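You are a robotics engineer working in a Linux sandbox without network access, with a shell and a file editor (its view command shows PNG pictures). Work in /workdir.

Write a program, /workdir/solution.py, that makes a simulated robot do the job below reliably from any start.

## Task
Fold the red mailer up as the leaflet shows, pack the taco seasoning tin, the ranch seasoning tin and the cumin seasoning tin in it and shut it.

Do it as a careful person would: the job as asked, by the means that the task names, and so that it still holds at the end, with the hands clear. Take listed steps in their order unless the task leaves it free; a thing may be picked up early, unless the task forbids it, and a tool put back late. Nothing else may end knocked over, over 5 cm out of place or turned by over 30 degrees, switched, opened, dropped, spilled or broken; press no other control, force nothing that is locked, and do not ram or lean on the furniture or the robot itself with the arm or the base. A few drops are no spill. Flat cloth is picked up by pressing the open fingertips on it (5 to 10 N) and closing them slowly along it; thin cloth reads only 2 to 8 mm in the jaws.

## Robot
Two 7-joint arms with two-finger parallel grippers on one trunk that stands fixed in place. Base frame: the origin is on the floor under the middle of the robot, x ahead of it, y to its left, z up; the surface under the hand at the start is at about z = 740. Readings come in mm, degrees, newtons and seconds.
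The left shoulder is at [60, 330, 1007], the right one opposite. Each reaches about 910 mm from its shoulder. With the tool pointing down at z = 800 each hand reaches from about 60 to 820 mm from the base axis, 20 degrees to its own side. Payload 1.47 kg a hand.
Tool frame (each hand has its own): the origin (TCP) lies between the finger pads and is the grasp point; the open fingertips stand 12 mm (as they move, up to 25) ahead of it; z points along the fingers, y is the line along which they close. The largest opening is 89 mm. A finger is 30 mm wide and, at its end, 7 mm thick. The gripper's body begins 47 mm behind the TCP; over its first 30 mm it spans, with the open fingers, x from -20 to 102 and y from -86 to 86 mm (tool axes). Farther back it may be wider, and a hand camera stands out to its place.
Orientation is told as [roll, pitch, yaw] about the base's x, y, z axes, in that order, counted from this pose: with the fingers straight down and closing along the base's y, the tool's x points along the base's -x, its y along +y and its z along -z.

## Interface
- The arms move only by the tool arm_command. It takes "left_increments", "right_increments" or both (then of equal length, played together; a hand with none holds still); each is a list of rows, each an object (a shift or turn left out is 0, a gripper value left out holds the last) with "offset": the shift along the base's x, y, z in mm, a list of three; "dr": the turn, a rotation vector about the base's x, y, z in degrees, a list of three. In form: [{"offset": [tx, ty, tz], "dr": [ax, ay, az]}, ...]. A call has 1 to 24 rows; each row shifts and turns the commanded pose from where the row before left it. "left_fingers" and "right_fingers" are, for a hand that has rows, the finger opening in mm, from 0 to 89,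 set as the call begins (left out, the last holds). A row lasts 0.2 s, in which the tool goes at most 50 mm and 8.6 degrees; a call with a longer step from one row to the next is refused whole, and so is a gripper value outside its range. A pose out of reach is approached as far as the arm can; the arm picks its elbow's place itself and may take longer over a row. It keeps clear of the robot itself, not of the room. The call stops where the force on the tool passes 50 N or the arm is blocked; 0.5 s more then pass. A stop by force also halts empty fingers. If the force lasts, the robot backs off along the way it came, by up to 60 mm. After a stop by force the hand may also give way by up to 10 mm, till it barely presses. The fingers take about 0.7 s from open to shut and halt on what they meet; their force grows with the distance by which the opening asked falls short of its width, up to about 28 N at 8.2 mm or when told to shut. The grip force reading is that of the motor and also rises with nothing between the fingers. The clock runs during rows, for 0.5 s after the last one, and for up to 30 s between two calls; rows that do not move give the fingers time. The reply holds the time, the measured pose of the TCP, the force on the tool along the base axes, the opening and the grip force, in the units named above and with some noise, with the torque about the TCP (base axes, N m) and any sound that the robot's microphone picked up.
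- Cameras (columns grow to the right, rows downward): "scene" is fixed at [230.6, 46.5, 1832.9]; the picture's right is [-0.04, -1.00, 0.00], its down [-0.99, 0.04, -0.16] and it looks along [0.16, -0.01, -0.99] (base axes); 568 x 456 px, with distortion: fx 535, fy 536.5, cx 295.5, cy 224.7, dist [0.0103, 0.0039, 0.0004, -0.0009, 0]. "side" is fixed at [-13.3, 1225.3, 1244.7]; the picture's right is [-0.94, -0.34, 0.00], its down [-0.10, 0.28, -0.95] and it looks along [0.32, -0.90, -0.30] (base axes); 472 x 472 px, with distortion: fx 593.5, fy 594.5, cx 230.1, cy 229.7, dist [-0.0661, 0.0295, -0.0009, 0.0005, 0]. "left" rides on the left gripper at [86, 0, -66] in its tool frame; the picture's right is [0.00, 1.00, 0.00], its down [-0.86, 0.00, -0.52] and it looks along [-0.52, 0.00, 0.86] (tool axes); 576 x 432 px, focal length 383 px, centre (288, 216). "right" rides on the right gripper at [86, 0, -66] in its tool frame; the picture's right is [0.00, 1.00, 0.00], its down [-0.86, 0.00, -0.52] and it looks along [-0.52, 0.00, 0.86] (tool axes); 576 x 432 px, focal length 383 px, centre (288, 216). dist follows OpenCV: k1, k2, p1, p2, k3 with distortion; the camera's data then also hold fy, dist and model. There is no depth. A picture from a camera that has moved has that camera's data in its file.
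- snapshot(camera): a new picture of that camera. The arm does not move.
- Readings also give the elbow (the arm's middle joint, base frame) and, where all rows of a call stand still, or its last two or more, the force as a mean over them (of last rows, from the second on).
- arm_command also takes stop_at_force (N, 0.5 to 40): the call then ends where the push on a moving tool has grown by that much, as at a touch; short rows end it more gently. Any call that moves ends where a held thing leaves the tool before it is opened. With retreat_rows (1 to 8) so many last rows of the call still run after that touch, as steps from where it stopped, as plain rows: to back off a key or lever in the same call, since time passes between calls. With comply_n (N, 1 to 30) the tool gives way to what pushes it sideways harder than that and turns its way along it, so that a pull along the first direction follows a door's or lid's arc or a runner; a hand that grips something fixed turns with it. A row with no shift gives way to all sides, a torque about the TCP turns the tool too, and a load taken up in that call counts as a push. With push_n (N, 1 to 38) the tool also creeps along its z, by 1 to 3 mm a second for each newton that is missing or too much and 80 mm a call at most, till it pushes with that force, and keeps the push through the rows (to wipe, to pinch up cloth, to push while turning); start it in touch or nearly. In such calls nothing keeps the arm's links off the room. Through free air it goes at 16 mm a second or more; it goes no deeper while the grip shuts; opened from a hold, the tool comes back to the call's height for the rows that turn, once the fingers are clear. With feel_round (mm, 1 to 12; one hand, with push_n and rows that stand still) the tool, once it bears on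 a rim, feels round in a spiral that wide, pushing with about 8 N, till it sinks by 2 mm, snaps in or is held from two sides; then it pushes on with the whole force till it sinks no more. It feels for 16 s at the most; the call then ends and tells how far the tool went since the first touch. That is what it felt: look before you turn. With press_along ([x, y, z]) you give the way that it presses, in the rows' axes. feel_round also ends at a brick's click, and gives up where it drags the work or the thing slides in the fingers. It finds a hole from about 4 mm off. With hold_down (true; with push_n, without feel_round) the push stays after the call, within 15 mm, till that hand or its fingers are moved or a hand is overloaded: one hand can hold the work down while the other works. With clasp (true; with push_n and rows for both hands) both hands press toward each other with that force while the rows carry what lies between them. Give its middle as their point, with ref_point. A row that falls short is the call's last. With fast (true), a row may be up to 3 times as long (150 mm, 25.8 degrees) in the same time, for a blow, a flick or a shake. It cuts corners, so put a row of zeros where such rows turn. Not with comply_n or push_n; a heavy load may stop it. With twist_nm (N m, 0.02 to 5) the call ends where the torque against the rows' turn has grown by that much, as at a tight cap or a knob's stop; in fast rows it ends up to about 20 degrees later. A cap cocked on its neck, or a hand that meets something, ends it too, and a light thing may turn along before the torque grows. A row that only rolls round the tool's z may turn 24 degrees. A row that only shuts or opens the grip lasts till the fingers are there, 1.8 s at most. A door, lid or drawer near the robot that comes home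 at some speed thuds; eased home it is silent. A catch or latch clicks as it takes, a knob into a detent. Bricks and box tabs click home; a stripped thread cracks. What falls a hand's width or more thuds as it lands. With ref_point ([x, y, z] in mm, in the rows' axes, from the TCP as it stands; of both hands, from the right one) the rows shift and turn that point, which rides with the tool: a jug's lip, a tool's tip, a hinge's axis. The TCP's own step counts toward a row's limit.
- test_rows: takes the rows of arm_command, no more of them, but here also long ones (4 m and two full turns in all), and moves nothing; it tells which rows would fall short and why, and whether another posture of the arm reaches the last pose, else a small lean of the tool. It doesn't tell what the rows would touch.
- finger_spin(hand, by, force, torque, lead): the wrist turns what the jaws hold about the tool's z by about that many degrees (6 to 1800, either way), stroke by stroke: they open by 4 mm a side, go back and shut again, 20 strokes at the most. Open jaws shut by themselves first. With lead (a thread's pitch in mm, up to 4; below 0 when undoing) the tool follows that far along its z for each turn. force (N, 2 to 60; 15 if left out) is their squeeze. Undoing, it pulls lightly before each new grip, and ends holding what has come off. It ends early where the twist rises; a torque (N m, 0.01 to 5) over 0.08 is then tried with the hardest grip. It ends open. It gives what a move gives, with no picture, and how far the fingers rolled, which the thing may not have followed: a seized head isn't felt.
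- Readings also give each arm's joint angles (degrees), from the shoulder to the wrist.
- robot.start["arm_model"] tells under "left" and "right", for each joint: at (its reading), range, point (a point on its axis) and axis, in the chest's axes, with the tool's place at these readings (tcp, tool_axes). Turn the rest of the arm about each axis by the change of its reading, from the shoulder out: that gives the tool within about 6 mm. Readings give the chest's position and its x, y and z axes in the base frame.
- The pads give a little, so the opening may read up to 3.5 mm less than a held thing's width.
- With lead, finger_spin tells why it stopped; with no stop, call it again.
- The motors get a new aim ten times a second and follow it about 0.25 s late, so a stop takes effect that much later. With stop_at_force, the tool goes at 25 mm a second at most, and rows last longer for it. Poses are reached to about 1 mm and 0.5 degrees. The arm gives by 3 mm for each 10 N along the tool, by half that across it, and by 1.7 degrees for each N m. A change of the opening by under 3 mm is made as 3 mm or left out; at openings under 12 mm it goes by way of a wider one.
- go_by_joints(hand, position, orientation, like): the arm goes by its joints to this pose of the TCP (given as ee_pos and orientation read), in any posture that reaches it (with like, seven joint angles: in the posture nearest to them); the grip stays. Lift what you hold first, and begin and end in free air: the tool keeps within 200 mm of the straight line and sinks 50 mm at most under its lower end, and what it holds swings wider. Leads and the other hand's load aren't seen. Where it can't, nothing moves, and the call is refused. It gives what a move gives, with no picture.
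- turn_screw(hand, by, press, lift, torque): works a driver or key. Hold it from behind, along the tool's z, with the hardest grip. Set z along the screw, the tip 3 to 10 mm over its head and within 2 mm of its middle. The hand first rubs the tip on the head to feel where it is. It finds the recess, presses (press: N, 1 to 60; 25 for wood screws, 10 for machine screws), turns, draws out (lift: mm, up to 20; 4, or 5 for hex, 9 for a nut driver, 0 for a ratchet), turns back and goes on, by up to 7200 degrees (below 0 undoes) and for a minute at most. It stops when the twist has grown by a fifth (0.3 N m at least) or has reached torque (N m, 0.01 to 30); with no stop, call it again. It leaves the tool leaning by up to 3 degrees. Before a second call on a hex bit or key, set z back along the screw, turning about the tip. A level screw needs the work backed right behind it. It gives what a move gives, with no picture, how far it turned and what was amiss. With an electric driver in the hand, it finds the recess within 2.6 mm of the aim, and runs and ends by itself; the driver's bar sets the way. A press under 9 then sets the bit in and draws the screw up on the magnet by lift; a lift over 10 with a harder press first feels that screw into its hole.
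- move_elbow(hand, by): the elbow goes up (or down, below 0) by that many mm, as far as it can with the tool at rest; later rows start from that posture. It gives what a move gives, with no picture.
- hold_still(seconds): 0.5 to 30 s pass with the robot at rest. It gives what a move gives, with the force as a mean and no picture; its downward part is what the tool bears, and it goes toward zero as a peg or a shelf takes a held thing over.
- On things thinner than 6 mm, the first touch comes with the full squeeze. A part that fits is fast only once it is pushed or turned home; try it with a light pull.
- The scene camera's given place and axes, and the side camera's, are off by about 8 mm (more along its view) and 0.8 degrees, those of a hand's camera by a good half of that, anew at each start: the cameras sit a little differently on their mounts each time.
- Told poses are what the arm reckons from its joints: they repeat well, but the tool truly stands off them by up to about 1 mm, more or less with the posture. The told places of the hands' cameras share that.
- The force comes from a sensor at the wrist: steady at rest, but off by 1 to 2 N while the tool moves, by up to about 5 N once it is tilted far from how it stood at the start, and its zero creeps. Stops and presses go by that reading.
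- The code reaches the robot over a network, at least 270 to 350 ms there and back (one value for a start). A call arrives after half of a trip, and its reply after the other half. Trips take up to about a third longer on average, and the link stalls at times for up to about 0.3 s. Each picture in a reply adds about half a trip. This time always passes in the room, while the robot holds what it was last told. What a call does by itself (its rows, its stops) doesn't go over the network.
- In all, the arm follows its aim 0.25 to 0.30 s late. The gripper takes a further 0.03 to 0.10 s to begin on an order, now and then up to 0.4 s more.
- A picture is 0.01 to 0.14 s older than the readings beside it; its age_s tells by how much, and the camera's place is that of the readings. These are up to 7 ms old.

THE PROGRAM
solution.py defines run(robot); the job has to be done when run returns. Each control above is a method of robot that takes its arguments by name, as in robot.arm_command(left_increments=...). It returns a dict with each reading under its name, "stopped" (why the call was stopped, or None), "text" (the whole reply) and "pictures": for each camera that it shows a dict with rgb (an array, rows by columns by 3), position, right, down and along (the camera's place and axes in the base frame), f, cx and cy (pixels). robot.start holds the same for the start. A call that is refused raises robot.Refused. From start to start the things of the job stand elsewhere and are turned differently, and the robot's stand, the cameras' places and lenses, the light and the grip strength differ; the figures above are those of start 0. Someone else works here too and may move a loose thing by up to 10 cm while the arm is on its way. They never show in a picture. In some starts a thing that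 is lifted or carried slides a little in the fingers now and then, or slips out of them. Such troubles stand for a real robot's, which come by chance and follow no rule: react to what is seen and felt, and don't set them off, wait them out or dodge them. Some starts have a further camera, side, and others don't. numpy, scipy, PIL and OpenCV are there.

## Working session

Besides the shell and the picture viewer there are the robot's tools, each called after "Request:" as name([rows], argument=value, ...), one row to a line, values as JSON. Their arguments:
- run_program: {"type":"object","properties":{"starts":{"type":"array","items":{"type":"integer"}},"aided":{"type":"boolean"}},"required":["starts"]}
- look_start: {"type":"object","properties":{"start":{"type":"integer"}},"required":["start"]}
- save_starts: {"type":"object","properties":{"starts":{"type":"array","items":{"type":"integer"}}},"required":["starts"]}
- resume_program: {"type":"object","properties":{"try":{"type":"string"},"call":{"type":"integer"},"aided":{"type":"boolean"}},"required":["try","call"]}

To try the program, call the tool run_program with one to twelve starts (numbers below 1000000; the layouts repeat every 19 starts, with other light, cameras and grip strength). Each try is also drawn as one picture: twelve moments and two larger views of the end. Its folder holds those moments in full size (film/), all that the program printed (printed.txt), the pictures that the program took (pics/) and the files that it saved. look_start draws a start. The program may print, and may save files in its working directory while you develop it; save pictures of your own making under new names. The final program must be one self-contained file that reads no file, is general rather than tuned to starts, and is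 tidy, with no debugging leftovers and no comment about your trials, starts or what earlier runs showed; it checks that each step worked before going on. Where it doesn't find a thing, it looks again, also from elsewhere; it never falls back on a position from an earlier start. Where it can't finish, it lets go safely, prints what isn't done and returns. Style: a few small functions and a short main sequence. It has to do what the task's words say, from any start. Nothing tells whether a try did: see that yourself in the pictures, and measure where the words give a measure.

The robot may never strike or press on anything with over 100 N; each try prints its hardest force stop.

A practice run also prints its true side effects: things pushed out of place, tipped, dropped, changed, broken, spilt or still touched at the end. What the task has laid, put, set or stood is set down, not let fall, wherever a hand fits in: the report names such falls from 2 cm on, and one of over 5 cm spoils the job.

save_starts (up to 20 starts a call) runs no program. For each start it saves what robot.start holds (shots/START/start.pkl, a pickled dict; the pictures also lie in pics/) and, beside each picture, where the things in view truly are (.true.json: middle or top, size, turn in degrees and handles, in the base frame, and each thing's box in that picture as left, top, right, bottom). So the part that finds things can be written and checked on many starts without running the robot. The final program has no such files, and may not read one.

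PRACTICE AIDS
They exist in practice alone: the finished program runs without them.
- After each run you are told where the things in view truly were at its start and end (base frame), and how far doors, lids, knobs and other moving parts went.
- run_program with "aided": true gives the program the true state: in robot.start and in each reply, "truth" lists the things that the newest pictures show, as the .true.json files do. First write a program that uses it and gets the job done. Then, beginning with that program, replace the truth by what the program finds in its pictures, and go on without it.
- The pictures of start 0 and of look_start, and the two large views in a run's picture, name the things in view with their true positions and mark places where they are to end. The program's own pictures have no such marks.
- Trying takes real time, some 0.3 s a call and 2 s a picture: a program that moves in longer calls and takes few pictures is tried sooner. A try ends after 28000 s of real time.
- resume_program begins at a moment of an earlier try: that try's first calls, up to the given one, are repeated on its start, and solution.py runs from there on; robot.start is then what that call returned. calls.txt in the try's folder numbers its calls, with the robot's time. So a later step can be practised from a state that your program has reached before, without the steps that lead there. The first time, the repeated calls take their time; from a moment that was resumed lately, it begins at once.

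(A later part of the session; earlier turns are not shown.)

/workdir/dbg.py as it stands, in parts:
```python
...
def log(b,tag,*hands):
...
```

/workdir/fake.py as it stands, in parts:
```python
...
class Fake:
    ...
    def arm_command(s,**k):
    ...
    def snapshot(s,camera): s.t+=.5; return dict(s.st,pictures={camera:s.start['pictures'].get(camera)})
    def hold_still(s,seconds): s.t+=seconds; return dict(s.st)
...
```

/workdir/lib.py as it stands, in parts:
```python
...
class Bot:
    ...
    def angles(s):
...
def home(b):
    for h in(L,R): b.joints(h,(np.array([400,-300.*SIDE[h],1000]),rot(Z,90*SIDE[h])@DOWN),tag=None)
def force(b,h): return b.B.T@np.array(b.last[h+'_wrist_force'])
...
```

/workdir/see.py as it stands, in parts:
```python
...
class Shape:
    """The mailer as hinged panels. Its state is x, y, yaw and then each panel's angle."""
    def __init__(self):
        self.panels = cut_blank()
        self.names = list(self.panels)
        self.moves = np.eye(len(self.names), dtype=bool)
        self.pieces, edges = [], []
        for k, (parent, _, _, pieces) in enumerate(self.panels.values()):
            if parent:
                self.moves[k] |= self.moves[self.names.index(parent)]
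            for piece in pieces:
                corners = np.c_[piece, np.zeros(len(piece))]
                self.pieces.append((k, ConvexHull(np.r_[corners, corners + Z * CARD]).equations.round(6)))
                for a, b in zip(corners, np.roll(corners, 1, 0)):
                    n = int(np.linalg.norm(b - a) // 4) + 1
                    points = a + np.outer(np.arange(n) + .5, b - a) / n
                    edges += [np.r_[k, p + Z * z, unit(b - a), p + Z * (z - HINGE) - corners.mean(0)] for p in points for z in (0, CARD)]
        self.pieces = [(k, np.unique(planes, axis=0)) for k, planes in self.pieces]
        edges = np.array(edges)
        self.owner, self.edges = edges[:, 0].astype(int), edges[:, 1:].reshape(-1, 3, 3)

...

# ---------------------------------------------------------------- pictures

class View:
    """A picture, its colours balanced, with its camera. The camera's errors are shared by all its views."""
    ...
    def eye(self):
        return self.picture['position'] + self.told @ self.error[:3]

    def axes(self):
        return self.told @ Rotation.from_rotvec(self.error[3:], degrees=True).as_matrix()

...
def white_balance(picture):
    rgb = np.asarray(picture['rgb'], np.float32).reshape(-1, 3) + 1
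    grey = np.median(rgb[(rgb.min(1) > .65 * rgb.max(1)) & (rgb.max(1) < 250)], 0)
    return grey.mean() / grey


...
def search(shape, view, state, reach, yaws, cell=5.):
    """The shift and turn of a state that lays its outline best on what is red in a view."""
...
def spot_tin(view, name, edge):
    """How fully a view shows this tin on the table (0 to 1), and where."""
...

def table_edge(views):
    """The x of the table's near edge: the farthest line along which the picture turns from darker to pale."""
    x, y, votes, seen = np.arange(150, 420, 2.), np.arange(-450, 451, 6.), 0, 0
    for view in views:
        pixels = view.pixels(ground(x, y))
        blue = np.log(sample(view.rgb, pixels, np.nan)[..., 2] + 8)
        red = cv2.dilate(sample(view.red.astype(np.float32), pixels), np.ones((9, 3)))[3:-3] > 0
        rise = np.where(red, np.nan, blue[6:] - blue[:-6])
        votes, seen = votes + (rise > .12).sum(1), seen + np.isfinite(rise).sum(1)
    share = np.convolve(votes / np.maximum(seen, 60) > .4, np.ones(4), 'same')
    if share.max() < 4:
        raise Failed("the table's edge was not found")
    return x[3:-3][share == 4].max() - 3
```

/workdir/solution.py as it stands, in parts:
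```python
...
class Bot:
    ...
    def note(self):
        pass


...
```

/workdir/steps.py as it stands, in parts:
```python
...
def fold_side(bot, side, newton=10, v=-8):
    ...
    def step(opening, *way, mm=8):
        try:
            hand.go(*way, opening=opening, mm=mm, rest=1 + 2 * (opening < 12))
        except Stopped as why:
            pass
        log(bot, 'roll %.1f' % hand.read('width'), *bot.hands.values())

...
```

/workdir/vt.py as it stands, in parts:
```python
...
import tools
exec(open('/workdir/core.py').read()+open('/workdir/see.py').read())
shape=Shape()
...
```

```bash
cd /workdir && mkdir -p old46 && cp core.py see.py steps.py dbg.py e.py fake.py old46/ && cat > core.py <<'EOF'
"""Fold the red mailer up, pack the three seasoning tins in it and shut it.

Places on the mailer are given in its own frame: u to the right, v toward the lid, z above the table.
The left hand sees that frame mirrored, so for either hand +u is its own side.
A hand's pose is [x, y, z of the fingertips' middle, az, lean x, lean y]; az is the way its camera stands out.
"""
import re

import cv2
import numpy as np
from numpy.linalg import norm
from scipy.spatial import ConvexHull, cKDTree
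from scipy.spatial.distance import cdist
from scipy.spatial.transform import Rotation

LEFT, RIGHT = -1, 1
NAME = {LEFT: 'left', RIGHT: 'right'}
X, Y, Z = np.eye(3)
DOWN = np.diag([-1., 1, -1])
TABLE = 740.
CARD, HINGE, HALF_V, WALL, LID = 3., 1.5, 61.5, 63., 119.6
TIN_RADIUS, TIN_HEIGHT = 23.5, 34.
TINS = {'taco': (22, 9, .52), 'ranch': (127, 22, .24), 'cumin': (45, 10, .5)}      # hue, its spread, least saturation
PAD = 15.5          # half a finger's width
STIFF = 2.          # N for each mm by which a hand gives way


class Failed(Exception):
    """The job cannot go on."""


class Stopped(Failed):
    """A move was cut short."""


# ---------------------------------------------------------------- geometry

def vec(*a):
    return np.array(a, float)


def unit(v):
    return np.asarray(v, float) / norm(v)


def units(rows):
    return rows / (norm(rows, axis=1)[:, None] + 1e-12)


def turn(axis, deg):
    return Rotation.from_rotvec(unit(axis) * deg, degrees=True).as_matrix()


def cs(deg):
    return vec(np.cos(np.radians(deg)), np.sin(np.radians(deg)))


def heading(v):
    return np.degrees(np.arctan2(v[1], v[0]))


def wrap(deg, low=-180):
    return (deg - low) % 360 + low


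def steps(a, b, size):
    return np.linspace(a, b, 1 + max(1, int(np.ceil(abs(b - a) / size))))[1:]


def tilt(lean):
    return Rotation.from_rotvec([-lean[1], lean[0], 0], degrees=True).as_matrix()


def tip_length(opening):
    return np.sqrt(55 ** 2 - (opening / 2 - 9) ** 2) - 30


def moved(q, d):
    return q + np.r_[d, 0, 0, 0]


def raised(q, dz):
    return moved(q, Z * dz)


def at_least(q, z):
    return raised(q, max(0, TABLE + z - q[2]))


class Frame:
    """A frame on the table."""

    def __init__(self, x, y, yaw, side=RIGHT):
        self.origin, self.yaw, self.side = vec(x, y, TABLE), yaw, side
        self.axes = turn(Z, yaw) @ np.diag([side, 1, 1])

    def seen_by(self, hand):
        return Frame(*self.origin[:2], self.yaw, hand.side)

    def shifted(self, d):
        return Frame(*(self.origin + d)[:2], self.yaw)

    def point(self, p):
        return self.origin + np.asarray(p, float) @ self.axes.T

    def local(self, p):
        return (np.asarray(p, float) - self.origin) @ self.axes

    def pose(self, point, az=0, lean=(0, 0), spot=(0, 0, 0)):
        """The pose that puts a spot of the fingers (given on the upright hand, from the tips' middle) at a point."""
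        az = self.yaw + (az if self.side == RIGHT else 180 - az)
        return np.r_[self.point(point - tilt(lean) @ spot), az, self.axes[:2, :2] @ lean]


# ---------------------------------------------------------------- the arms

class Hand:
    def __init__(self, bot, side):
        self.bot, self.side, self.name = bot, side, NAME[side]
        self.shoulder = vec(60, -330 * side, 1007)
        self.opening, self.zero = self.width(), self.read('wrist_force')
        self.anchor = None          # where the fingertips were last seen, while they hold the mailer
        self.carrying = False
        self.sync()

    @property
    def other(self):
        return self.bot.left if self.side == RIGHT else self.bot.right

    @property
    def box(self):
        return self.bot.box.seen_by(self)

    def at(self, *place):
        return self.box.pose(*place)

    def read(self, what):
        return np.array(self.bot.last[f'{self.name}_{what}'], float)

    def width(self):
        return float(self.read('width'))

    def load(self):
        return self.read('wrist_force') - self.zero

    def measured(self):
        return self.read('ee_pos'), Rotation.from_euler('xyz', self.read('orientation'), degrees=True).as_matrix() @ DOWN

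    def tip(self):
        p, R = self.measured()
        return p + R[:, 2] * tip_length(self.width())

    def here(self):
        """The aim at which the hand bears on nothing."""
        return np.r_[self.tip(), self.aim[3:]]

    def wound(self, q):
        """q with its az counted within the wrist's range, which ends where the camera faces the shoulder."""
        return np.r_[q[:3], wrap(q[3], heading(self.shoulder - q[:3]) % 360 - 360), q[4:]]

    def sync(self):
        self.sent = p, R = self.measured()
        up = -R[:, 2]
        lean = np.degrees(up[:2] / np.sinc(np.arccos(min(1, up[2])) / np.pi))
        self.aim = self.wound(np.r_[p - up * tip_length(self.opening), heading(tilt(lean).T @ R[:, 0]), lean])

    def tcp(self, q):
        R = tilt(q[4:]) @ turn(Z, q[3] - 180) @ DOWN
        return q[:3] - R[:, 2] * tip_length(self.opening), R

    def row(self, q):
        (p0, R0), (p1, R1) = self.sent, self.tcp(q)
        self.sent, self.aim = (p1, R1), q
        return {'offset': (p1 - p0).tolist(), 'dr': Rotation.from_matrix(R1 @ R0.T).as_rotvec(degrees=True).tolist()}

    def path(self, poses, mm):
        out, q0, p0 = [], self.aim, self.sent[0]
        for q1 in map(self.wound, poses):
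            p1, spin, lean = self.tcp(q1)[0], abs(q1[3] - q0[3]), norm(q1[4:] - q0[4:])
            angle = np.hypot(spin * 1.03, lean) + .25 * min(spin, lean)
            n = int(np.ceil(max(norm(p1 - p0) / mm, angle / 8, .5)))
            out += [q0 + (q1 - q0) * (k + 1) / n for k in range(n)]
            q0, p0 = q1, p1
        return out

    def go(self, *poses, **options):
        self.bot.go({self: poses}, **options)

    def free(self, *poses, **options):
        self.bot.free({self: poses}, **options)


class Bot:
    def __init__(self, robot):
        self.robot, self.last = robot, robot.start
        self.hands = self.left, self.right = Hand(self, LEFT), Hand(self, RIGHT)
        self.eyes = Eyes(robot)
        self.box = self.place = self.edge = None          # the mailer's frame, where it is folded, the table's edge
        self.tins, self.clicks = {}, 0

    def go(self, goals, mm=40, opening=None, rest=0, **options):
        """Take the hands through their poses, in rows of so many mm, and rest for so many rows."""
        if opening is not None:
            for hand in goals:
                hand.opening = options[hand.name + '_fingers'] = float(opening)
        for _ in range(6):
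            goals = self.play({hand: hand.path(poses, mm) for hand, poses in goals.items()}, rest, options)
            if not goals:
                return
        raise Stopped(self.last['stopped'])

    def play(self, paths, rest, options):
        """Send the rows. A panel that springs off a finger ends a call like a lost load: return what is then left."""
        aims, n = {hand: [hand.aim] for hand in self.hands}, max(map(len, paths.values())) + rest
        for first in range(0, n, 24):
            rows = {hand.name + '_increments': [hand.row(path[min(k, len(path) - 1)]) for k in range(first, min(n, first + 24))]
                    for hand, path in paths.items()}
            self.last = self.robot.arm_command(**rows, **options)
            note(self)
            self.clicks += str(self.last.get('heard')).count('click')
            why = self.last['stopped']
            if why:
                for hand in self.hands:
                    hand.sync()
                if 'held thing' not in why or any(hand.carrying for hand in paths):
                    raise Stopped(why)
                row = re.search(r'row (\d+)', why)
                done = first + (int(row[1]) - 1 if row else 0)
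                return {**aims, **{hand: path[min(done, len(path) - 1):] for hand, path in paths.items()}}
        return None

    def free(self, goals, rest=1, **options):
        """A move that ends in free air, where the aim can be checked and the force reading has its zero."""
        self.go(goals, rest=rest, **options)
        for hand, poses in goals.items():
            hand.sync()
            hand.zero, hand.anchor = hand.read('wrist_force'), None
            if norm(hand.aim[:3] - poses[-1][:3]) > 25:
                raise Stopped(f'the {hand.name} hand did not get where it was sent')

    def wait(self, seconds):
        self.last = self.robot.hold_still(seconds=seconds)
        note(self)

    def follow(self):
        """The mailer has moved as the hands that hold it have."""
        holders = [hand for hand in self.hands if hand.anchor is not None]
        for hand in holders:
            self.box, hand.anchor = self.box.shifted((hand.tip() - hand.anchor) / len(holders)), hand.tip()
EOF
sed -i 's/np\.linalg\.norm/norm/g' see.py && python3 -m py_compile core.py && echo ok
```

```text
ok
```

```bash
cd /workdir && cat > eyes.py <<'EOF'


class Eyes:
    """The cameras, and what is known of the panels' angles."""
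    DOUBT = {'scene': vec(8, 8, 14, .8, .8, .8), 'left': vec(4, 4, 6, .45, .45, .45), 'right': vec(4, 4, 6, .45, .45, .45)}
    SLACK = {'base': .05, 'front': 1.5, 'back': 1.5, 'lid': 3, 'tuck': 3, 'ear': 2, 'wing': 2, 'wall': .5, 'top': .5, 'flap': .5}

    def __init__(self, robot):
        self.robot, self.shape, self.gains = robot, Shape(), {}
        self.errors = {camera: np.zeros(6) for camera in self.DOUBT}
        self.angles = dict.fromkeys(self.shape.names, 0.)

    def view(self, camera):
        picture = self.robot.snapshot(camera=camera)['pictures'][camera]
        return View(picture, self.gains.setdefault(camera, white_balance(picture)), self.errors[camera])

    def views(self):
        return [self.view(camera) for camera in self.DOUBT]

    def panels(self, hand, angles):
        """The angles by their panels' full names; a panel of which there are two is that on the hand's side."""
        return {part if part in self.angles else f'{hand.name} {part}'.replace('_', ' '): a for part, a in angles.items()}

    def expect(self, hand, **angles):
        self.angles.update(self.panels(hand, angles))

    def find_blank(self, views, calibrate=False):
        """The flat blank's frame, wherever it lies. The first view is the scene camera's."""
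        flat = np.zeros(len(self.angles))
        state = search(self.shape, views[0], np.r_[450, 0, 0, flat], 250, range(0, 360, 6))
        errors = [(self.errors[camera], doubt) for camera, doubt in self.DOUBT.items()] if calibrate else []
        state, length = fit(self.shape, views, state, np.r_[30, 30, 10, flat + .01], (30, 24, 16, 10, 7, 5, 3.5, 2.5, 2, 2), errors)
        return Frame(*state[:3]) if length > 400 else None

    def track(self, box, checked, loose):
        """Fit the mailer near box, its checked panels as expected or as they were. A loose one may have been moved."""
        slack = 1 if any(self.angles.values()) or checked else .05
        doubt = np.r_[4, 4, 2, [15 if name in checked else self.SLACK[name.split()[-1]] * slack for name in self.angles]]
        expected, before = (np.r_[box.origin[:2], box.yaw, [*a.values()]] for a in ({**self.angles, **checked}, self.angles))
        views, guesses = self.views(), [(1, expected)]
        if (expected != before).any():
            guesses.append((.97, before))
        if loose:
            guesses.append((.9, search(self.shape, views[0], expected, 160, range(-48, 49, 6))))
        fits = [(trust, *fit(self.shape, views, guess, doubt)) for trust, guess in guesses]
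        _, state, length = max(fits, key=lambda f: f[0] * f[2])
        tracked(self, views, guesses, doubt, fits, state, checked)
        if length < 250:
            return None
        self.angles.update({name: a for name, a in zip(self.angles, state[3:]) if name in checked})
        return Frame(*state[:3])


def look(hand, **expected):
    """Update the mailer's place, and measure the panels that are named with their expected angles."""
    bot, checked = hand.bot, hand.bot.eyes.panels(hand, expected)
    idle = {h: [h.aim] for h in bot.hands if h.anchor is None}
    bot.follow()
    box = bot.eyes.track(bot.box, checked, len(idle) == 2)
    if not box and idle:
        bot.free({h: [at_least(raised(h.aim, 60), 200)] for h in idle})
        box = bot.eyes.track(bot.box, checked, len(idle) == 2)
        bot.free(idle)
    if not box and len(idle) == 2:
        raise Failed('the mailer is not to be seen')
    bot.box = box or bot.box
    return vec(*[bot.eyes.angles[name] for name in checked])
EOF
cat > moves.py <<'EOF'


# ---------------------------------------------------------------- ways of moving and touching

def lookout(hand, az=0):
    return Frame(380, 0, -90, hand.side).pose((330, 0, 260), az)


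def park(*hands, az=0):
    away = {h: [at_least(h.aim, 200), lookout(h, az)] for h in hands if norm(h.aim - h.wound(lookout(h, az))) > 10}
    if away:
        hands[0].bot.free(away)


def travel(hand, q, z, opening):
    hand.free(at_least(hand.aim, z), at_least(q, z), raised(q, 8), q, opening=opening)


def bearing(hand, newton):
    """The shift of aim that makes a hand bear straight down with so much more force."""
    return -(Z + .3 * unit((hand.aim[:3] - hand.shoulder) * [1, 1, 0])) * newton / STIFF


def press(hands, newton, gap=5):
    """Bear on the card that lies gap below the fingertips."""
    bot = hands[0].bot
    bot.go({h: [raised(h.aim, -gap), moved(raised(h.aim, -gap), bearing(h, .9 * newton))] for h in hands}, 4, rest=1)
    for _ in range(3):
        miss = {h: h.load() - Z * newton for h in hands}
        if all(np.abs(m).max() < 3 + .05 * newton for m in miss.values()):
            break
        bot.go({h: [moved(h.aim, bearing(h, -miss[h][2]) + miss[h] * [1, 1, 0] / STIFF)] for h in hands}, 4, rest=1)
    log('press', *hands)


def settle(hand, newton):
    """Make a gripping hand hold the mailer down with this force."""
    for _ in range(3):
        miss = hand.load() - Z * newton
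        if np.abs(miss).max() < 2.5:
            break
        hand.go(moved(hand.aim, miss / STIFF * [.8, .8, 1]), mm=4, rest=1)
        log('settle', hand, hand.other)
    if hand.anchor is None:
        hand.anchor = hand.tip()


def let_up(hands, height):
    hands[0].bot.free({h: [h.here(), raised(h.here(), 4), raised(h.here(), height)] for h in hands}, mm=25)


def let_go(hand):
    hand.free(hand.here(), hand.here(), raised(hand.here(), 90), opening=max(36, hand.opening))


def shut_on_card(hand, least=1.5, most=6):
    hand.go(hand.aim, opening=0, rest=2)
    log('shut %.1f' % hand.width(), hand, hand.other)
    return least < hand.width() < most


def hold(hand, spot, az, newton, z, lean=0, opening=0):
    """Hold the flat card down at a spot, and see that the mailer lies where it was thought to."""
    travel(hand, hand.at((*spot, 8 + lean / 10), az, (lean, 0)), z, opening)
    press([hand], newton)
    look(hand)
    hand.anchor = hand.tip()
    return norm(hand.box.local(hand.tip())[:2] - spot) < 12


def bite(hand, q, way, newton, holder=None):
    """Push the shut fingers' narrow side against the edge of a flat panel, so that friction can lift it.
    They would just touch it at q. Returns by how much the aim then leads q, or None if no edge was met."""
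    travel(hand, moved(q, Z * 4 - way * 8), 50, 0)
    hand.go(raised(hand.aim, -5), moved(hand.aim, way * 5 - Z * 5), mm=3)
    ahead, brace = 2 + newton / STIFF, {holder: [moved(holder.aim, -way * newton / 2 / STIFF)]} if holder else {}
    for _ in range(7):
        hand.bot.go({hand: [moved(hand.aim, way * ahead + Z * (hand.load()[2] - 1.5) / STIFF)], **brace}, 3, rest=1)
        log('push', hand, hand.other)
        ahead, brace = (newton + .4 * max(0, hand.load()[2]) + hand.load() @ way) / STIFF, {}
        if (hand.tip() - q[:3]) @ way > 9:
            return None
        if ahead < .8 and hand.load()[2] < 6:
            break
    return (hand.aim - q)[:3]


def insist(step, hand, **expected):
    """Do a step until it reports no fault, and the panels named are seen to be bent about as far as expected."""
    for _ in range(3):
        try:
            worked = step(hand) is not False
        except Stopped as why:
            print(f'{step.__name__}: {why}')
            let_go(hand)
            worked = False
        if expected:
            worked = (look(hand, **expected) > vec(*expected.values()) - 13).all()
        log('== %s %s' % (step.__name__, worked), hand, hand.other)
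        if worked:
            return
    raise Failed(f'{step.__name__} did not work with the {hand.name} hand')
EOF
python3 -m py_compile eyes.py moves.py && echo ok
```

```text
ok
```

```bash
cd /workdir && cat > prep.py <<'EOF'


# ---------------------------------------------------------------- the tins

def find_tin(bot, name, views):
    """Note where a tin stands. If the views don't show it well, look from elsewhere."""
    for az in (0, -50, 215, 120, None):
        share, xy = max(spot_tin(view, name, bot.edge) for view in views)
        if share > .6:
            bot.tins[name] = vec(*xy)
            found(bot, name, share)
            return
        if az is not None:
            park(*bot.hands, az=az)
            views = bot.eyes.views()
    raise Failed(f'the {name} tin was not found')


def room(bot, name, points):
    """How far the points are from the other tins."""
    return cdist(points, [xy for other, xy in bot.tins.items() if other != name]).min()


def reach(hand, xy, z, lean, swing=50):
    """A pose over xy with the camera turned toward the robot and the hand leaning that way, clear of the lid."""
    az = heading(hand.shoulder[:2] - xy) - swing * hand.side
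    return np.r_[xy, TABLE + z, az, lean * cs(az)]


def astride_tin(hand, name, xy, lean):
    poses = [reach(hand, xy, 16, lean, swing) for swing in (50, 80, 110, 140)]
    return max(poses, key=lambda q: min(52, room(hand.bot, name, xy + np.outer([-42, 42], cs(q[3] + 90)))))


def round_mailer(hand, q, z, lean):
    """The way to q at a height, out along the hand's own side of the mailer."""
    place = hand.bot.place.seen_by(hand)
    corners = [place.point(np.maximum(place.local(p[:3]), (300, -999, 0))) for p in (hand.aim, q)]
    return [at_least(hand.aim, z), *[reach(hand, p[:2], z, lean) for p in corners], at_least(q, z)]


def lower(hand, q):
    """Go down to q, gently. Returns by how much the hand fell short of it."""
    try:
        hand.go(q, mm=5, rest=1, stop_at_force=14)
    except Stopped as why:
        if 'held thing' in str(why):
            raise
    return hand.tip()[2] - q[2]


def pick_up(bot, name):
    """Take a tin with the hand on its side. Returns that hand and its lean."""
    for _ in range(5):
        hand = bot.left if bot.tins[name][1] > 0 else bot.right
        lean = np.interp(norm(hand.shoulder[:2] - bot.tins[name]), [690, 760], [12, 22])
        park(hand.other)
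        hand.free(*round_mailer(hand, astride_tin(hand, name, bot.tins[name], lean), 110, lean), opening=76)
        find_tin(bot, name, [bot.eyes.view(hand.name)])
        if norm(hand.aim[:2] - bot.tins[name]) > 25:
            continue
        grasp = astride_tin(hand, name, bot.tins[name], lean)
        hand.free(at_least(grasp, 60), at_least(grasp, 44))
        if lower(hand, grasp) < 6:
            hand.go(grasp, opening=0, rest=3)
            log('tin %.1f' % hand.width(), hand)
            if 38 < hand.width() < 50:
                hand.carrying = True
                return hand, lean
        hand.free(hand.here(), hand.here(), at_least(hand.here(), 110), opening=76)
    raise Failed(f'the {name} tin could not be picked up')


def set_down(hand, q, opening):
    hand.free(raised(q, 12))
    short = lower(hand, q)
    log('tin down %.1f' % hand.width(), hand)
    if short > 15:
        raise Stopped('something is in the way of the tin')
    hand.go(hand.here(), opening=opening, rest=2)


def to_the_side(hand, name, lean):
    bot, place = hand.bot, hand.bot.place.seen_by(hand)
    spots = [place.point((u, v, 0))[:2] for u, v in ((430, 20), (430, 115), (345, 235), (430, -60), (430, 210), (345, 330))]
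    xy = max(spots, key=lambda xy: min(85, room(bot, name, [xy])) * clear_of_work(bot, xy))
    q = astride_tin(hand, name, xy, lean)
    hand.free(raised(hand.aim, 45), raised(q, 45))
    set_down(hand, raised(q, .5), 70)


def into_the_box(hand, name, lean):
    bot = hand.bot
    hand.free(*round_mailer(hand, reach(hand, hand.at((190, -20, 0))[:2], 98, lean), 61, lean))
    look(hand)
    spot = max(((-36, 26, 19.5), (36, 26, 19.5), (0, -19, 19.5)), key=lambda p: min(54, room(bot, name, [bot.box.point(p)[:2]])))
    q = hand.at(np.multiply(spot, (hand.side, 1, 1)), 270, (0, -lean))
    hand.free(at_least(q, 98))
    if hand.width() < 30:
        raise Stopped('the tin has left the fingers')
    set_down(hand, q, 55)


def in_the_box(bot, xy):
    return (np.abs(bot.box.local(np.r_[xy, TABLE])[:2]) < (95, 60)).all()


def move_tin(bot, name, carry, arrived):
    """Carry a tin till it is seen to have arrived; one that slips out is looked for and taken again."""
    for _ in range(5):
        if arrived(bot, bot.tins[name]):
            return
        hand, lean = pick_up(bot, name)
        try:
            carry(hand, name, lean)
        except Stopped as why:
            print(f'{name} tin: {why}')
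            bot.wait(.5)
            if hand.width() > 30:
                raise
        hand.carrying = False
        hand.free(at_least(hand.aim, 135), opening=max(55, hand.opening))
        find_tin(bot, name, [bot.eyes.view(hand.name)])
    raise Failed(f'the {name} tin did not get to its place')


# ---------------------------------------------------------------- finding the things and making room

MIDDLE = vec(0, 53, 0)          # of the flat blank


def unwind(bot):
    """Bring both arms into a plain posture, with room for the wrists to turn either way."""
    for hand in (bot.right, bot.left):
        q = lookout(hand, 225)
        try:
            bot.last = bot.robot.go_by_joints(hand=hand.name, position=hand.tcp(q)[0].tolist(), like=[0, -31, 0, 138, 0, 73, -135],
                                              orientation=[0, 0, float(wrap(q[3] - 180))])
            note(bot)
            hand.sync()
        except bot.robot.Refused as why:
            log('refused %s' % why)
            park(hand, az=225)


def survey(bot):
    """Find the blank, the table's edge and the tins. Views of the blank from all round give the cameras' errors."""
    eyes = bot.eyes
    for _ in range(3):
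        park(*bot.hands, az=225)
        views = eyes.views()
        first = eyes.find_blank(views[:1])
        above = Frame(*np.clip(first.point(MIDDLE)[:2] if first else (450, 0), (400, -60), (500, 60)), -90)
        for way in ([((130, -90, 170), 250)], [((200, 0, 200), 160), ((130, 110, 170), 70)]):
            bot.free({hand: [above.seen_by(hand).pose(*place) for place in way] for hand in bot.hands})
            views += [eyes.view(hand.name) for hand in bot.hands]
        park(*bot.hands)
        views = eyes.views() + views
        last = eyes.find_blank(views[:1])
        if first and last and norm(first.point(MIDDLE) - last.point(MIDDLE)) < 8 and abs(wrap(first.yaw - last.yaw)) < 2:
            bot.box = eyes.find_blank(views, calibrate=True)
            break
    if not bot.box:
        raise Failed('the blank was not found')
    bot.edge = table_edge(views, bot.box.origin[0] - 60)
    bot.place = Frame(min(bot.edge + 165, 445), 0, -90)
    surveyed(bot, views)
    for name in TINS:
        find_tin(bot, name, views)


def between(a, b, share):
    yaw = a.yaw + share * wrap(b.yaw - a.yaw)
    return Frame(*(a.point(MIDDLE) * (1 - share) + b.point(MIDDLE) * share - turn(Z, yaw) @ MIDDLE)[:2], yaw)


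def next_stop(bot, box):
    """Where the next pull is to take the blank. Wide turns are made where there is most room."""
    angle, pivot = wrap(bot.place.yaw - box.yaw), vec(np.clip(bot.edge + 218, 432, 500), 0, TABLE)
    if abs(angle) < 45:
        return bot.place
    yaw = box.yaw + 45 * np.sign(angle) * (norm(box.point(MIDDLE) - pivot) < 40)
    return Frame(*(pivot - turn(Z, yaw) @ MIDDLE)[:2], yaw)


def clear_of_work(bot, xy):
    """Is a tin at xy out of the way of the blank and of the hands that fold it, and within easy reach?"""
    box, swept = bot.box, []
    for _ in range(60):
        swept.append(box.point(bot.eyes.shape.edges[::6, 0])[:, :2])
        box = between(box, next_stop(bot, box), .25)
    u, v = abs(xy[1]), xy[0] - bot.place.origin[0]
    beside = (u > 400 or v > 185) and (u > 205 or v > 350)
    return beside and np.hypot(u - 330, xy[0] - 60) < 690 and cdist([xy], np.concatenate(swept)).min() > 55


def drag(bot, goal):
    """Pull the flat blank along under the fingertips of both hands. They slip a little, so they go a little farther."""
    box = bot.box
    angle = wrap(goal.yaw - box.yaw)

    def spot(hand, share):
        az = -90 * hand.side + angle * (share - .5)
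        return np.r_[between(box, goal, share).point((0, 25, 0)) + np.r_[130 * cs(az), 0], az + 30 * hand.side, 0, 0]
    bot.free({h: [at_least(h.aim, 50), raised(spot(h, 0), 50)] for h in bot.hands}, opening=0, rest=2)
    look(bot.right)
    if norm(bot.box.origin - box.origin) > 15 or abs(wrap(bot.box.yaw - box.yaw)) > 8:
        return
    bot.free({h: [raised(spot(h, 0), 8)] for h in bot.hands})
    shares = steps(0, 1.2, 1 / max(abs(angle) / 4, norm(goal.origin - box.origin) / 12, 2))
    try:
        press(bot.hands, 6)
        bot.go({h: [h.aim + spot(h, share) - spot(h, 0) for share in shares] for h in bot.hands}, rest=1)
    except Stopped as why:
        print(f'drag: {why}')
    let_up(bot.hands, 50)
    look(bot.right)


def lay_out(bot):
    """Lay the blank square in front of the robot, its lid away from it."""
    for _ in range(16):
        if norm(bot.box.origin - bot.place.origin) < 15 and abs(wrap(bot.box.yaw - bot.place.yaw)) < 3.5:
            return
        drag(bot, next_stop(bot, bot.box))
    raise Failed('the blank could not be laid square')
EOF
python3 - <<'EOF'
s=open('/workdir/see.py').read()
s=s.replace('''def table_edge(views):
    """The x of the table's near edge: the farthest line along which the picture turns from darker to pale."""
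    x, y, votes, seen = np.arange(150, 420, 2.)''','''def table_edge(views, limit):
    """The x of the table's near edge: the farthest line before limit along which darker turns to pale."""
    x, y, votes, seen = np.arange(150, np.clip(limit, 220, 380) + 12, 2.)''')
open('/workdir/see.py','w').write(s)
EOF
python3 -m py_compile prep.py see.py && echo ok
```

```text
ok
```

```bash
cd /workdir && cat > fold.py <<'EOF'


# ---------------------------------------------------------------- front and back wall
# Card springs back by about half of a bend, so each crease is bent well past where it is to stay.

def crease_back(hand, newton=9):
    """Hold the back wall down and tip the base up about their crease. It stays bent, with the front in the air."""
    bot, holder = hand.bot, hand.other
    flat = bot.eyes.angles['base'] < 4
    if holder.anchor is not None:
        let_up([holder], 50)
    if flat:
        lay_out(bot)
    bot.free({hand: [at_least(hand.aim, 60), hand.at((150, 0, 60), 270), hand.at((26, -146, 50), 270)],
              holder: [holder.at((150, 60, 60), 90), holder.at((100, 98, 50), 90)]}, opening=0)
    if not hold(holder, (0, 98), 90, 26, 30, lean=16):
        return False

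    def edge(a):
        (c, s), lean = cs(a), np.interp(a, [22, 60], [0, 28])
        v = HALF_V - 186 * c - np.interp(a, [25, 50], [0, newton / STIFF]) - 14 * np.tan(np.radians(lean))
        return hand.at((26, v, 186 * s - np.interp(a, [0, 25, 55], [0, 3, 14])), 270, (0, -lean), (0, PAD, 0))
    lead = bite(hand, edge(0), hand.box.axes @ Y, newton, holder)
    if lead is None and flat:
        return False
    lead = hand.box.axes @ Y * 5 if lead is None else lead
    hand.go(*[moved(edge(a), lead) for a in np.r_[steps(0, 10, 1), steps(10, 76, 2.8)]])
    log('lifted', hand, holder)
    hand.free(*map(edge, steps(76, 38, 5.5)), moved(edge(38), hand.box.axes @ Y * -50), mm=20)


def fold_front(hand):
    """With one hand as a ramp under the front wall, press the base flat with the other; then bend the wall over."""
    holder = hand.other

    def ramp(v, z, u=26):
        return hand.at((u, v, z), 270, (0, -32), (0, PAD, 0))

    def behind(a):
        (c, s), r = cs(a), np.interp(a, [35, 75], [WALL, WALL - 12])
        v = -HALF_V - r * c - HINGE * s + np.interp(a, [35, 60], [6, 0])
        z = HINGE + r * s - np.interp(a, [35, 60], [12, 0]) + np.interp(a, [100, 135], [0, 9])
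        return ramp(v, z, np.interp(a, [60, 120], [26, 70]))
    hand.free(ramp(-150, 100), ramp(-140, 24), ramp(-107, 24))
    let_up([holder], 50)
    holder.free(holder.at((-12, 15, 55), 15), holder.at((-12, 15, 42), 15))
    holder.go(holder.at((-12, 15, 28), 15), holder.at((-12, 10, 8), 15), mm=4)
    press([holder], 23)
    holder.anchor = holder.tip()
    hand.bot.eyes.expect(hand, base=0)
    hand.go(*map(behind, steps(35, 126, 7)), mm=15, rest=3)
    log('front', hand, holder)
    hand.free(*map(behind, steps(126, 50, 15)), ramp(-125, 60, 70), hand.at((130, -90, 130), 270), hand.at((280, 100, 130), 250))


def fold_back(hand):
    """Hold a side flap down, swing the lid up and press the back wall far over the base."""
    holder = hand.other

    def edge(a):
        (c, s), r = cs(a), np.interp(a, [80, 105], [242, 228])
        return hand.at((72, HALF_V + r * c + 9, r * s - np.interp(a, [25, 60, 90, 120], [24, 12, 8, -12])), 0, (40, 0))

    def face(r, a):
        c, s = cs(a)
        return hand.at((70, HALF_V + r * c + HINGE * s, HINGE + r * s - HINGE * c), 0, (0, 18), (0, -6, 0))
    hand.free(hand.at((280, 130, 130), 0), hand.at((260, 200, 110), 0, (40, 0)))
    let_up([holder], 90)
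    if not hold(holder, (213, 0), 0, 24, 90, opening=80):
        return False
    hand.free(moved(edge(22), hand.box.axes @ (110, 8, 0)), moved(edge(22), hand.box.axes @ (0, 8, 0)))
    over = [face(170, 122), face(110, 121), face(60, 120)]
    hand.go(*map(edge, steps(22, 124, 6)), *over, *[face(60, a) for a in steps(120, 143, 5)], mm=28, rest=1)
    hand.bot.wait(10)
    log('back max', hand, holder)
    hand.free(*over[::-1], *map(edge, steps(124, 70, 8)), hand.at((230, 130, 190), 0, (30, 0)), mm=32)


def grip_front(hand):
    """Take the front wall upright between the fingers: that holds the mailer while the other hand is busy."""
    way = (200, -75, 130), (70, -75, 100), (70, -75, 40), (70, -HALF_V, 26)
    hand.free(*[hand.at(point, 0, (10, 0)) for point in way], opening=70)
    if not shut_on_card(hand):
        let_go(hand)
        look(hand)
        return False
    hand.anchor = hand.tip()
    hand.bot.eyes.expect(hand, front=90)
    let_up([hand.other], 50)
    look(hand)


# ---------------------------------------------------------------- ears

def sweep_ear(hand, before, way, after):
    """Push an ear round. Each place is u, v, z and the hand's lean outward and backward."""
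    before, way, after = ([hand.at(place[:3], 0, place[3:]) for place in part] for part in (before, way, after))
    hand.free(*before, way[0], opening=0)
    hand.go(*way[1:], mm=13, rest=8)
    log('ear', hand, hand.other)
    hand.free(*way[-2:3:-1], *after, mm=25)


def fold_ears(hand):
    """Turn both ears of this side in. How far the back one can go depends on how upright its wall stands."""
    upright = hand.bot.eyes.angles['back'] > 85
    behind = 90 if upright else 112
    back = [(163, behind, 24, 36, 0), (161, 66, 22, 36, 0), (153, 44, 20, 36, 0), (136, 25, 18, 32, 0), (112, 13, 16, 20, 0)]
    if upright:
        back += [(96, 10, 14, 8, -3), (80, 12, 13, 0, -6), (68, 24, 12, 0, -12), (66, 42, 12, 0, -20)]
    else:
        back += [(98, 8, 14, 8, 0), (88, 6, 14, 0, 0)]
    sweep_ear(hand, [(215, 20, 60, 20, 0), (220, behind, 34, 36, 0)], back, [(150, -5, 30, 15, 0)])
    front = [(142, -92, 20, 0, 0), (142, -62, 18, 0, 0), (136, -40, 16, 0, 0), (118, -28, 14, 0, 0),
             (100, -24, 14, 0, 6), (84, -27, 13, 0, 12), (68, -38.5, 12, 0, 18)]
    sweep_ear(hand, [(185, -40, 40, 0, 0), (185, -92, 24, 0, 0)], front, [(150, -10, 30, 0, 0)])
    hand.bot.eyes.expect(hand, front_ear=90, back_ear=90 if upright else 65)


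def pull_ears_down(hand):
    """Pinch the tips of both ears and draw them down to the floor, which pulls both walls upright."""
    def at(u, v, z, az=270):
        return hand.at((u, v, z), az, (0, -4))
    hand.free(at(270, -20, 70, 0), at(270, -20, 90, 180), at(170, -10, 105, 245), at(100, 5, 105), opening=0)
    hand.free(at(100, 5, 30), opening=76)
    if not shut_on_card(hand):
        let_go(hand)
        return False
    hand.go(moved(at(100, 3, 8), bearing(hand, 20) * [1, 1, 0]), mm=4, rest=1)
    for _ in range(6):
        height = hand.tip()[2]
        hand.go(raised(hand.aim, -4), rest=1)
        log('pulled %.1f' % hand.width(), hand, hand.other)
        if height - hand.tip()[2] < 1.6 or hand.load()[2] > 36:
            break
    settle(hand, 14)
    hand.bot.eyes.expect(hand, front=92, back=92, back_ear=90)
    let_go(hand.other)
    hand.other.free(hand.other.at((215, -50, 115), 0, (10, 0)))
    look(hand)


def lean_lid(hand):
    """Bend the lid back a little, so that its wings keep clear of the side flaps."""
    def at(u, v, z):
        return hand.at((u, v, z), 270, (0, -25))
    hand.free(at_least(hand.aim, 100), hand.at((190, -40, 120), 0), hand.at((190, -40, 120), 180), at(120, 0, 125), at(66, 35, 125), opening=0)
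    hand.go(at(66, 60, 122), at(66, 82, 116), mm=15, rest=2)
    hand.free(at(66, 30, 125), hand.at((50, 0, 100), 270))
    return bool(look(hand, lid=-12) < -4)


def square_walls(hand):
    """Drawn right down, the ears pull the walls in under the side wall's top. Hold the floor down while the other
    hand eases them up by a little, then take over with a pinch on the ears of this side, fingertips on the floor."""
    holder = hand.other
    travel(hand, hand.at((18, 0, 9), 270), 90, 0)
    press([hand], 26)
    settle(holder, 2)
    height = holder.tip()[2] + 2.5
    for _ in range(5):
        if height - holder.tip()[2] < .3:
            break
        holder.go(raised(holder.aim, height - holder.tip()[2] + max(0, holder.load()[2] + 3.5) / STIFF), mm=2, rest=1)
        log('eased', hand, holder)
    holder.go(raised(holder.aim, (holder.load()[2] - 3) / STIFF), mm=3, rest=1)
    let_up([hand], 80)
    hand.bot.eyes.expect(hand, front=89.5, back=89.5)
    look(hand)
    hand.free(*[hand.at((100, 0, z), 270) for z in (82, 30, 7)], opening=44)
    hand.go(hand.at((100, 0, 1.5), 270), opening=20, mm=2, rest=2)
    if not shut_on_card(hand):
        raise Failed('the ears were missed')
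    settle(hand, 20)


def finish_ear(hand):
    """Let the ears go and bend the back one right over, so that it stays inside the side wall's crease."""
    way = [hand.at((u, v, z), 270, (0, -lean)) for u, v, z, lean in
           ((100, 6, 16, 3), (85, 11, 16, 4), (68, 9, 15, 5), (54, 16, 14, 9), (43, 25, 13, 14), (41, 31.5, 12, 17), (72, 9, 85, 4))]
    hand.free(hand.here(), way[0], opening=30, rest=2)
    hand.go(*way[1:6], mm=12, rest=8)
    log('ear', hand, hand.other)
    hand.free(*way[4:1:-1], way[6], mm=25)
EOF
python3 -m py_compile fold.py && echo ok
```

```text
ok
```

```bash
cd /workdir && cat > sides.py <<'EOF'


# ---------------------------------------------------------------- side walls
# Each side is an outer wall, a narrow top and a flap, which rolls over the ears and clicks into the floor.

def corner(hand, u, z, lean=0):
    """The pose that puts the inner corner of the shut fingers at u, z."""
    return hand.at((u, -8, z), 180, (lean, 0), (-PAD, 0, 0))


def peel_flap(hand, newton=10):
    """Lift the flap's edge off the table by friction, so that a finger can get under it."""
    bot = hand.bot
    settle(hand.other, 20)
    hand.free(at_least(hand.aim, 90), hand.at((262, -8, 90), 180), opening=0)
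    look(hand)
    if bite(hand, corner(hand, 235, 0), -hand.box.axes @ X, newton) is not None:
        bot.follow()
        bot.box = bot.box.shifted(hand.box.axes @ X * np.clip(hand.box.local(hand.tip())[0] - PAD - 234.3, -3, 3))
        ahead, _, up = (hand.aim - corner(hand, 235, 0))[:3] @ hand.box.axes

        def edge(a):
            c, s = cs(a)
            return corner(hand, 170 + (65 + ahead) * c, (65 - newton / STIFF * min(1, a / 45)) * s + up * c)
        hand.go(*map(edge, np.r_[steps(0, 12, 3), steps(12, 44, 4), steps(44, 56, 6)]), rest=1)
        log('peeled', hand, hand.other)
    hand.free(corner(hand, 222, 62), corner(hand, 246, 45, 10), corner(hand, 246, 11, 18), mm=25)
    bot.follow()
    felt = bot.box
    lifted = look(hand, flap=21) > 9
    bot.box = felt
    return bool(lifted)


def lift_side(hand):
    """Get under the flap and swing the whole side up, so that the outer wall stays off the table."""
    def arc(a):
        (c, s), r = cs(a), np.interp(a, [28, 90], [114, 100])
        return corner(hand, 103.3 + r * c, HINGE + r * s, np.interp(a, [28, 50, 80, 95], [45, 32, 10, 0]))
    scoop = (228, 12, 20), (223, 19, 30), (219, 28, 38), (213, 41, 45), (204, 56, 45)
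    hand.go(*[corner(hand, *place) for place in scoop], mm=10)
    hand.go(*map(arc, steps(28, 84, 7)), rest=1)
    log('rising', hand, hand.other)
    hand.free(*map(arc, steps(84, 42, 14)), corner(hand, 215, 50, 38), corner(hand, 205, 23, 37), mm=28)
    log('round', hand, hand.other)


def crease_top(hand):
    """Stand the outer wall against the ears and bend its top over them."""
    hand.bot.follow()
    way = (174, 30, 38), (168, 41, 36), (157, 55, 32), (141, 67, 28), (122, 75, 25), (103, 76.5, 25)
    hand.go(*[corner(hand, *place) for place in way], mm=12)
    log('up', hand, hand.other)
    hand.bot.follow()
    hand.go(corner(hand, 88, 76, 28), hand.at((91, -8, 61), 180, (30, 0)), mm=5, rest=1)
    log('crease', hand, hand.other)
    hand.bot.follow()
    way = (97, 68, 180, 15), (94, 70, 180, 0), (90, 70, 225, 0), (88, 70, 270, 0)
    hand.go(*[hand.at((u, -8, z), az, (lean, 0)) for u, z, az, lean in way], mm=5, rest=1)
    log('crease', hand, hand.other)


def work(hand, opening, *way):
    """A move in touch with the side wall, which may end early where that resists."""
    try:
        hand.go(*way, opening=opening, mm=8, rest=3 if opening < 12 else 1)
    except Stopped as why:
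        print(f'side wall: {why}')
    log('roll %.1f' % hand.width(), hand, hand.other)


def roll_flap(hand):
    """Come down astride the wall and close the fingers by stages, which rolls the flap down inside it."""
    hand.bot.follow()
    for opening, way in ((76, [(88, 73), (92, 74), (95, 74), (95, 74), (95, 54)]), (52, [(83, 54), (83, 46), (89, 38)]),
                         (40, [(89, 38), (91, 28), (94, 24)]), (26, [(94, 24), (97, 24)]), (0, [(100, 24)])):
        work(hand, opening, *[hand.at((u, -8, z), 270) for u, z in way])


def click_flap(hand):
    """Bear on the wall's top with the palm, and squeeze, till both tabs have clicked into the floor."""
    bot = hand.bot
    bot.follow()
    bot.clicks = 0
    work(hand, 15, *[hand.at((99.5, 8, z), 270, (0, -27)) for z in (22, 14)])
    for newton in (21, 23, 27, 31):
        for _ in range(5):
            miss = newton - hand.load()[2]
            if miss < 3 or bot.clicks >= 2:
                break
            work(hand, 15, moved(hand.aim, bearing(hand, min(miss, 12)) * ([1, 1, 1] if hand.load()[2] > 6 else Z)))
        if bot.clicks < 2:
            work(hand, 0, hand.aim)
            work(hand, 15, hand.aim)
    hand.free(hand.here(), hand.at((100, 0, 30), 270), opening=22)
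    return bot.clicks >= 2


def lock_side(hand):
    settle(hand.other, 20)
    if hand.box.local(hand.tip())[0] < 190:
        hand.free(at_least(hand.aim, 120), hand.at((250, -8, 120), 180), corner(hand, 246, 45, 20), corner(hand, 205, 23, 37), opening=0)
    crease_top(hand)
    roll_flap(hand)
    if not click_flap(hand):
        let_go(hand)
        return False
    hand.bot.eyes.expect(hand, wall=90, top=90, flap=90)


def clamp_side(hand):
    """Take over the hold, astride the locked wall."""
    hand.bot.follow()
    hand.go(hand.at((100, 0, 7), 270))
    hand.go(hand.at((100, 0, 1.5), 270), opening=18, mm=2, rest=2)
    if not shut_on_card(hand, 6, 13):
        raise Failed(f'the {hand.name} side wall did not stay locked')
    settle(hand, 20)
    look(hand)


def fold_side(hand):
    insist(finish_ear, hand)
    insist(peel_flap, hand)
    lift_side(hand)
    insist(lock_side, hand)
EOF
cat > lid.py <<'EOF'


# ---------------------------------------------------------------- the lid
# Its angle counts from upright toward shut, the tuck flap's from in line with the lid.

def on_lid(lid, s, off=0, tuck=0, r=0):
    """The v, z of a point s along the lid and r along the tuck flap, off their outer side."""
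    (c, sn), (c2, sn2) = cs(lid), cs(lid + tuck)
    return vec(HALF_V - s * sn - r * sn2 + off * c2, HINGE + WALL + s * c + r * c2 + off * sn2)


def tuck_pose(hand, lid, tuck, r=10):
    return hand.at((20, *on_lid(lid, LID, 0, tuck, r)), 180, (0, -lid - tuck))


def pinch_tuck(hand):
    """Hold the lid upright by its tuck flap."""
    eyes = hand.bot.eyes
    hand.free(at_least(hand.aim, 270), hand.at((20, 80, 270), 180), opening=76)
    lid, = look(hand, lid=eyes.angles['lid'])
    hand.free(*[hand.at((20, on_lid(lid, 145)[0], z), 180) for z in (270, 200)])
    hand.free(tuck_pose(hand, 0, 0), opening=30)
    if not shut_on_card(hand):
        let_go(hand)
        return False
    hand.anchor = hand.tip()
    eyes.expect(hand, lid=-4)
    look(hand)


def fold_wing(hand):
    """Sweep the wing round with one finger and pinch it flat on the lid."""
    def at(u, ahead):
        return hand.at((u, HALF_V + 18 - ahead, 140), 0, (50, 0))
    hand.free(hand.at((200, -20, 150), 0, (25, 0)), at(195, -32), at(136, -28), opening=36)
    hand.go(at(132, 0), at(126, 18), at(112, 28), at(92, 28), at(62, 28), at(62, 21), mm=12, rest=1)
    hand.go(hand.aim, opening=12, rest=4)
    log('wing pinched %.1f' % hand.width(), hand, hand.other)
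    hand.free(at(62, 21), at(62, 28), at(100, 28), at(160, 28), hand.at((220, -20, 150), 0, (25, 0)), opening=36, mm=20)


def fingertip(hand, u, z):
    """Shut fingers that lean far out to their side, so that the other hand has room."""
    return hand.at((u, -25, z), 90, (40, 0), (7, 0, 0))


def hold_side(hand):
    hand.free(fingertip(hand, 170, 110), fingertip(hand, 101.5, 85), fingertip(hand, 101.5, 71), opening=0)
    press([hand], 16)
    hand.anchor = hand.tip()


def fold_tuck(hand):
    way = [tuck_pose(hand, *angles) for angles in ((-10, 20), (-20, 40), (-30, 60), (-38, 80), (-42, 93), (-46, 106))]
    hand.go(*way, mm=12, rest=2)
    log('tuck', hand, hand.other)
    hand.go(*[tuck_pose(hand, *angles) for angles in ((-38, 90), (-30, 72), (-22, 55))], mm=12)
    hand.free(hand.aim, tuck_pose(hand, -22, 55, 75), opening=30)
    if look(hand, lid=-18, tuck=52)[1] < 25:
        raise Failed('the tuck flap did not stay bent')


def tuck_in(hand, opening=74):
    """Bring the lid down with the rear finger, while the front one bends the tuck flap in behind the front wall."""
    def by_rear(lid, s, lean, off=HINGE):
        return hand.at((25, *(on_lid(lid, s, off) + opening / 2 * cs(-lean) * [-1, -1])), 0, (0, lean))

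    def astride(lid, tuck, r):
        front = on_lid(lid, LID, HINGE, tuck, r)
        along, across = (front - on_lid(lid, 0, HINGE)) @ turn(Z, lid + 90)[:2, :2]
        s = along - np.sqrt(opening ** 2 - across ** 2)
        return by_rear(lid, s, -heading(on_lid(lid, s, HINGE) - front))
    behind = by_rear(-25, 108, 0, 13)
    hand.free(at_least(hand.aim, 250), raised(behind, 85), behind, opening=opening)
    down = [by_rear(a, 108, np.interp(a, [-5, 25], [0, 25])) for a in (-20, -10, 0, 10, 20)]
    hand.go(*down, by_rear(30, 100, 25), by_rear(38, 90, 22), mm=10)
    for way in (((42, 58, 50), (43, 70, 48), (44, 82, 46), (45, 94, 44), (46, 100, 42), (48, 107, 40)), ((56, 107, 40), (64, 107, 39), (71, 106, 33))):
        hand.go(*[astride(*place) for place in way], mm=10, rest=1)
        log('lid', hand, hand.other)


def shut_lid(hand):
    """Once the tuck flap's end is inside, the other hand takes the lid over and presses it home."""
    bot, helper = hand.bot, hand.other
    if helper.anchor is None:
        hold_side(helper)
    tuck_in(hand)
    bot.follow()
    helper.free(helper.here(), raised(helper.here(), 5), fingertip(helper, 105, 128), fingertip(helper, 62, 126), mm=25)
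    helper.go(fingertip(helper, 62, 96), mm=5, rest=1)
    log('taken', hand, helper)
    hand.free(hand.aim, hand.aim, raised(hand.aim, 80), hand.at((200, -20, 170)), opening=89, mm=20)
    log('clear', hand, helper)
    helper.go(fingertip(helper, 62, 71), mm=4, rest=1)
    log('down', hand, helper)
    press([helper], 14)
    bot.wait(5)
    let_up([helper], 40)
    helper.free(helper.at((220, -20, 170)))
    return bool(look(hand, lid=90, tuck=90)[0] > 82)
EOF
cat > main.py <<'EOF'


# ---------------------------------------------------------------- the job

def fold_mailer(left, right):
    insist(crease_back, right, base=27, back=27)
    insist(fold_front, right, front=62)
    insist(fold_back, right, back=75)
    insist(grip_front, right)
    insist(fold_ears, left)
    insist(pull_ears_down, left)
    insist(fold_ears, right)
    insist(lean_lid, right)
    square_walls(right)
    fold_side(left)
    clamp_side(left)
    fold_side(right)
    let_go(left)
    let_go(right)


def shut_mailer(left, right):
    insist(pinch_tuck, left)
    insist(fold_wing, right, wing=90)
    let_go(left)
    park(left)
    right.free(right.at((200, 60, 270)))
    insist(pinch_tuck, right)
    insist(fold_wing, left, wing=90)
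    hold_side(left)
    fold_tuck(right)
    insist(shut_lid, right)


def withdraw(bot):
    """Set down what is carried, let go and take the hands clear."""
    for hand in bot.hands:
        try:
            if hand.carrying:
                lower(hand, np.r_[hand.aim[:2], TABLE + 16, hand.aim[3:]])
                hand.go(hand.here(), opening=60, rest=2)
            if hand.aim[2] < TABLE + 150:
                let_go(hand)
            park(hand)
        except (Failed, bot.robot.Refused) as why:
            print(f'The {hand.name} hand is not clear: {why}')


def run(robot):
    bot, undone = Bot(robot), 'folded, packed or shut'
    try:
        unwind(bot)
        survey(bot)
        for name in TINS:
            move_tin(bot, name, to_the_side, clear_of_work)
        park(*bot.hands)
        fold_mailer(*bot.hands)
        undone = 'packed or shut'
        for name in TINS:
            move_tin(bot, name, into_the_box, in_the_box)
        undone = 'shut'
        park(bot.right)
        shut_mailer(*bot.hands)
        print('The mailer is folded, packed and shut.')
    except (Failed, robot.Refused) as why:
        print(f'The mailer is not {undone}: {why}')
    withdraw(bot)
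    ended(bot)
EOF
python3 -m py_compile sides.py lid.py main.py && echo ok
```

```text
ok
```

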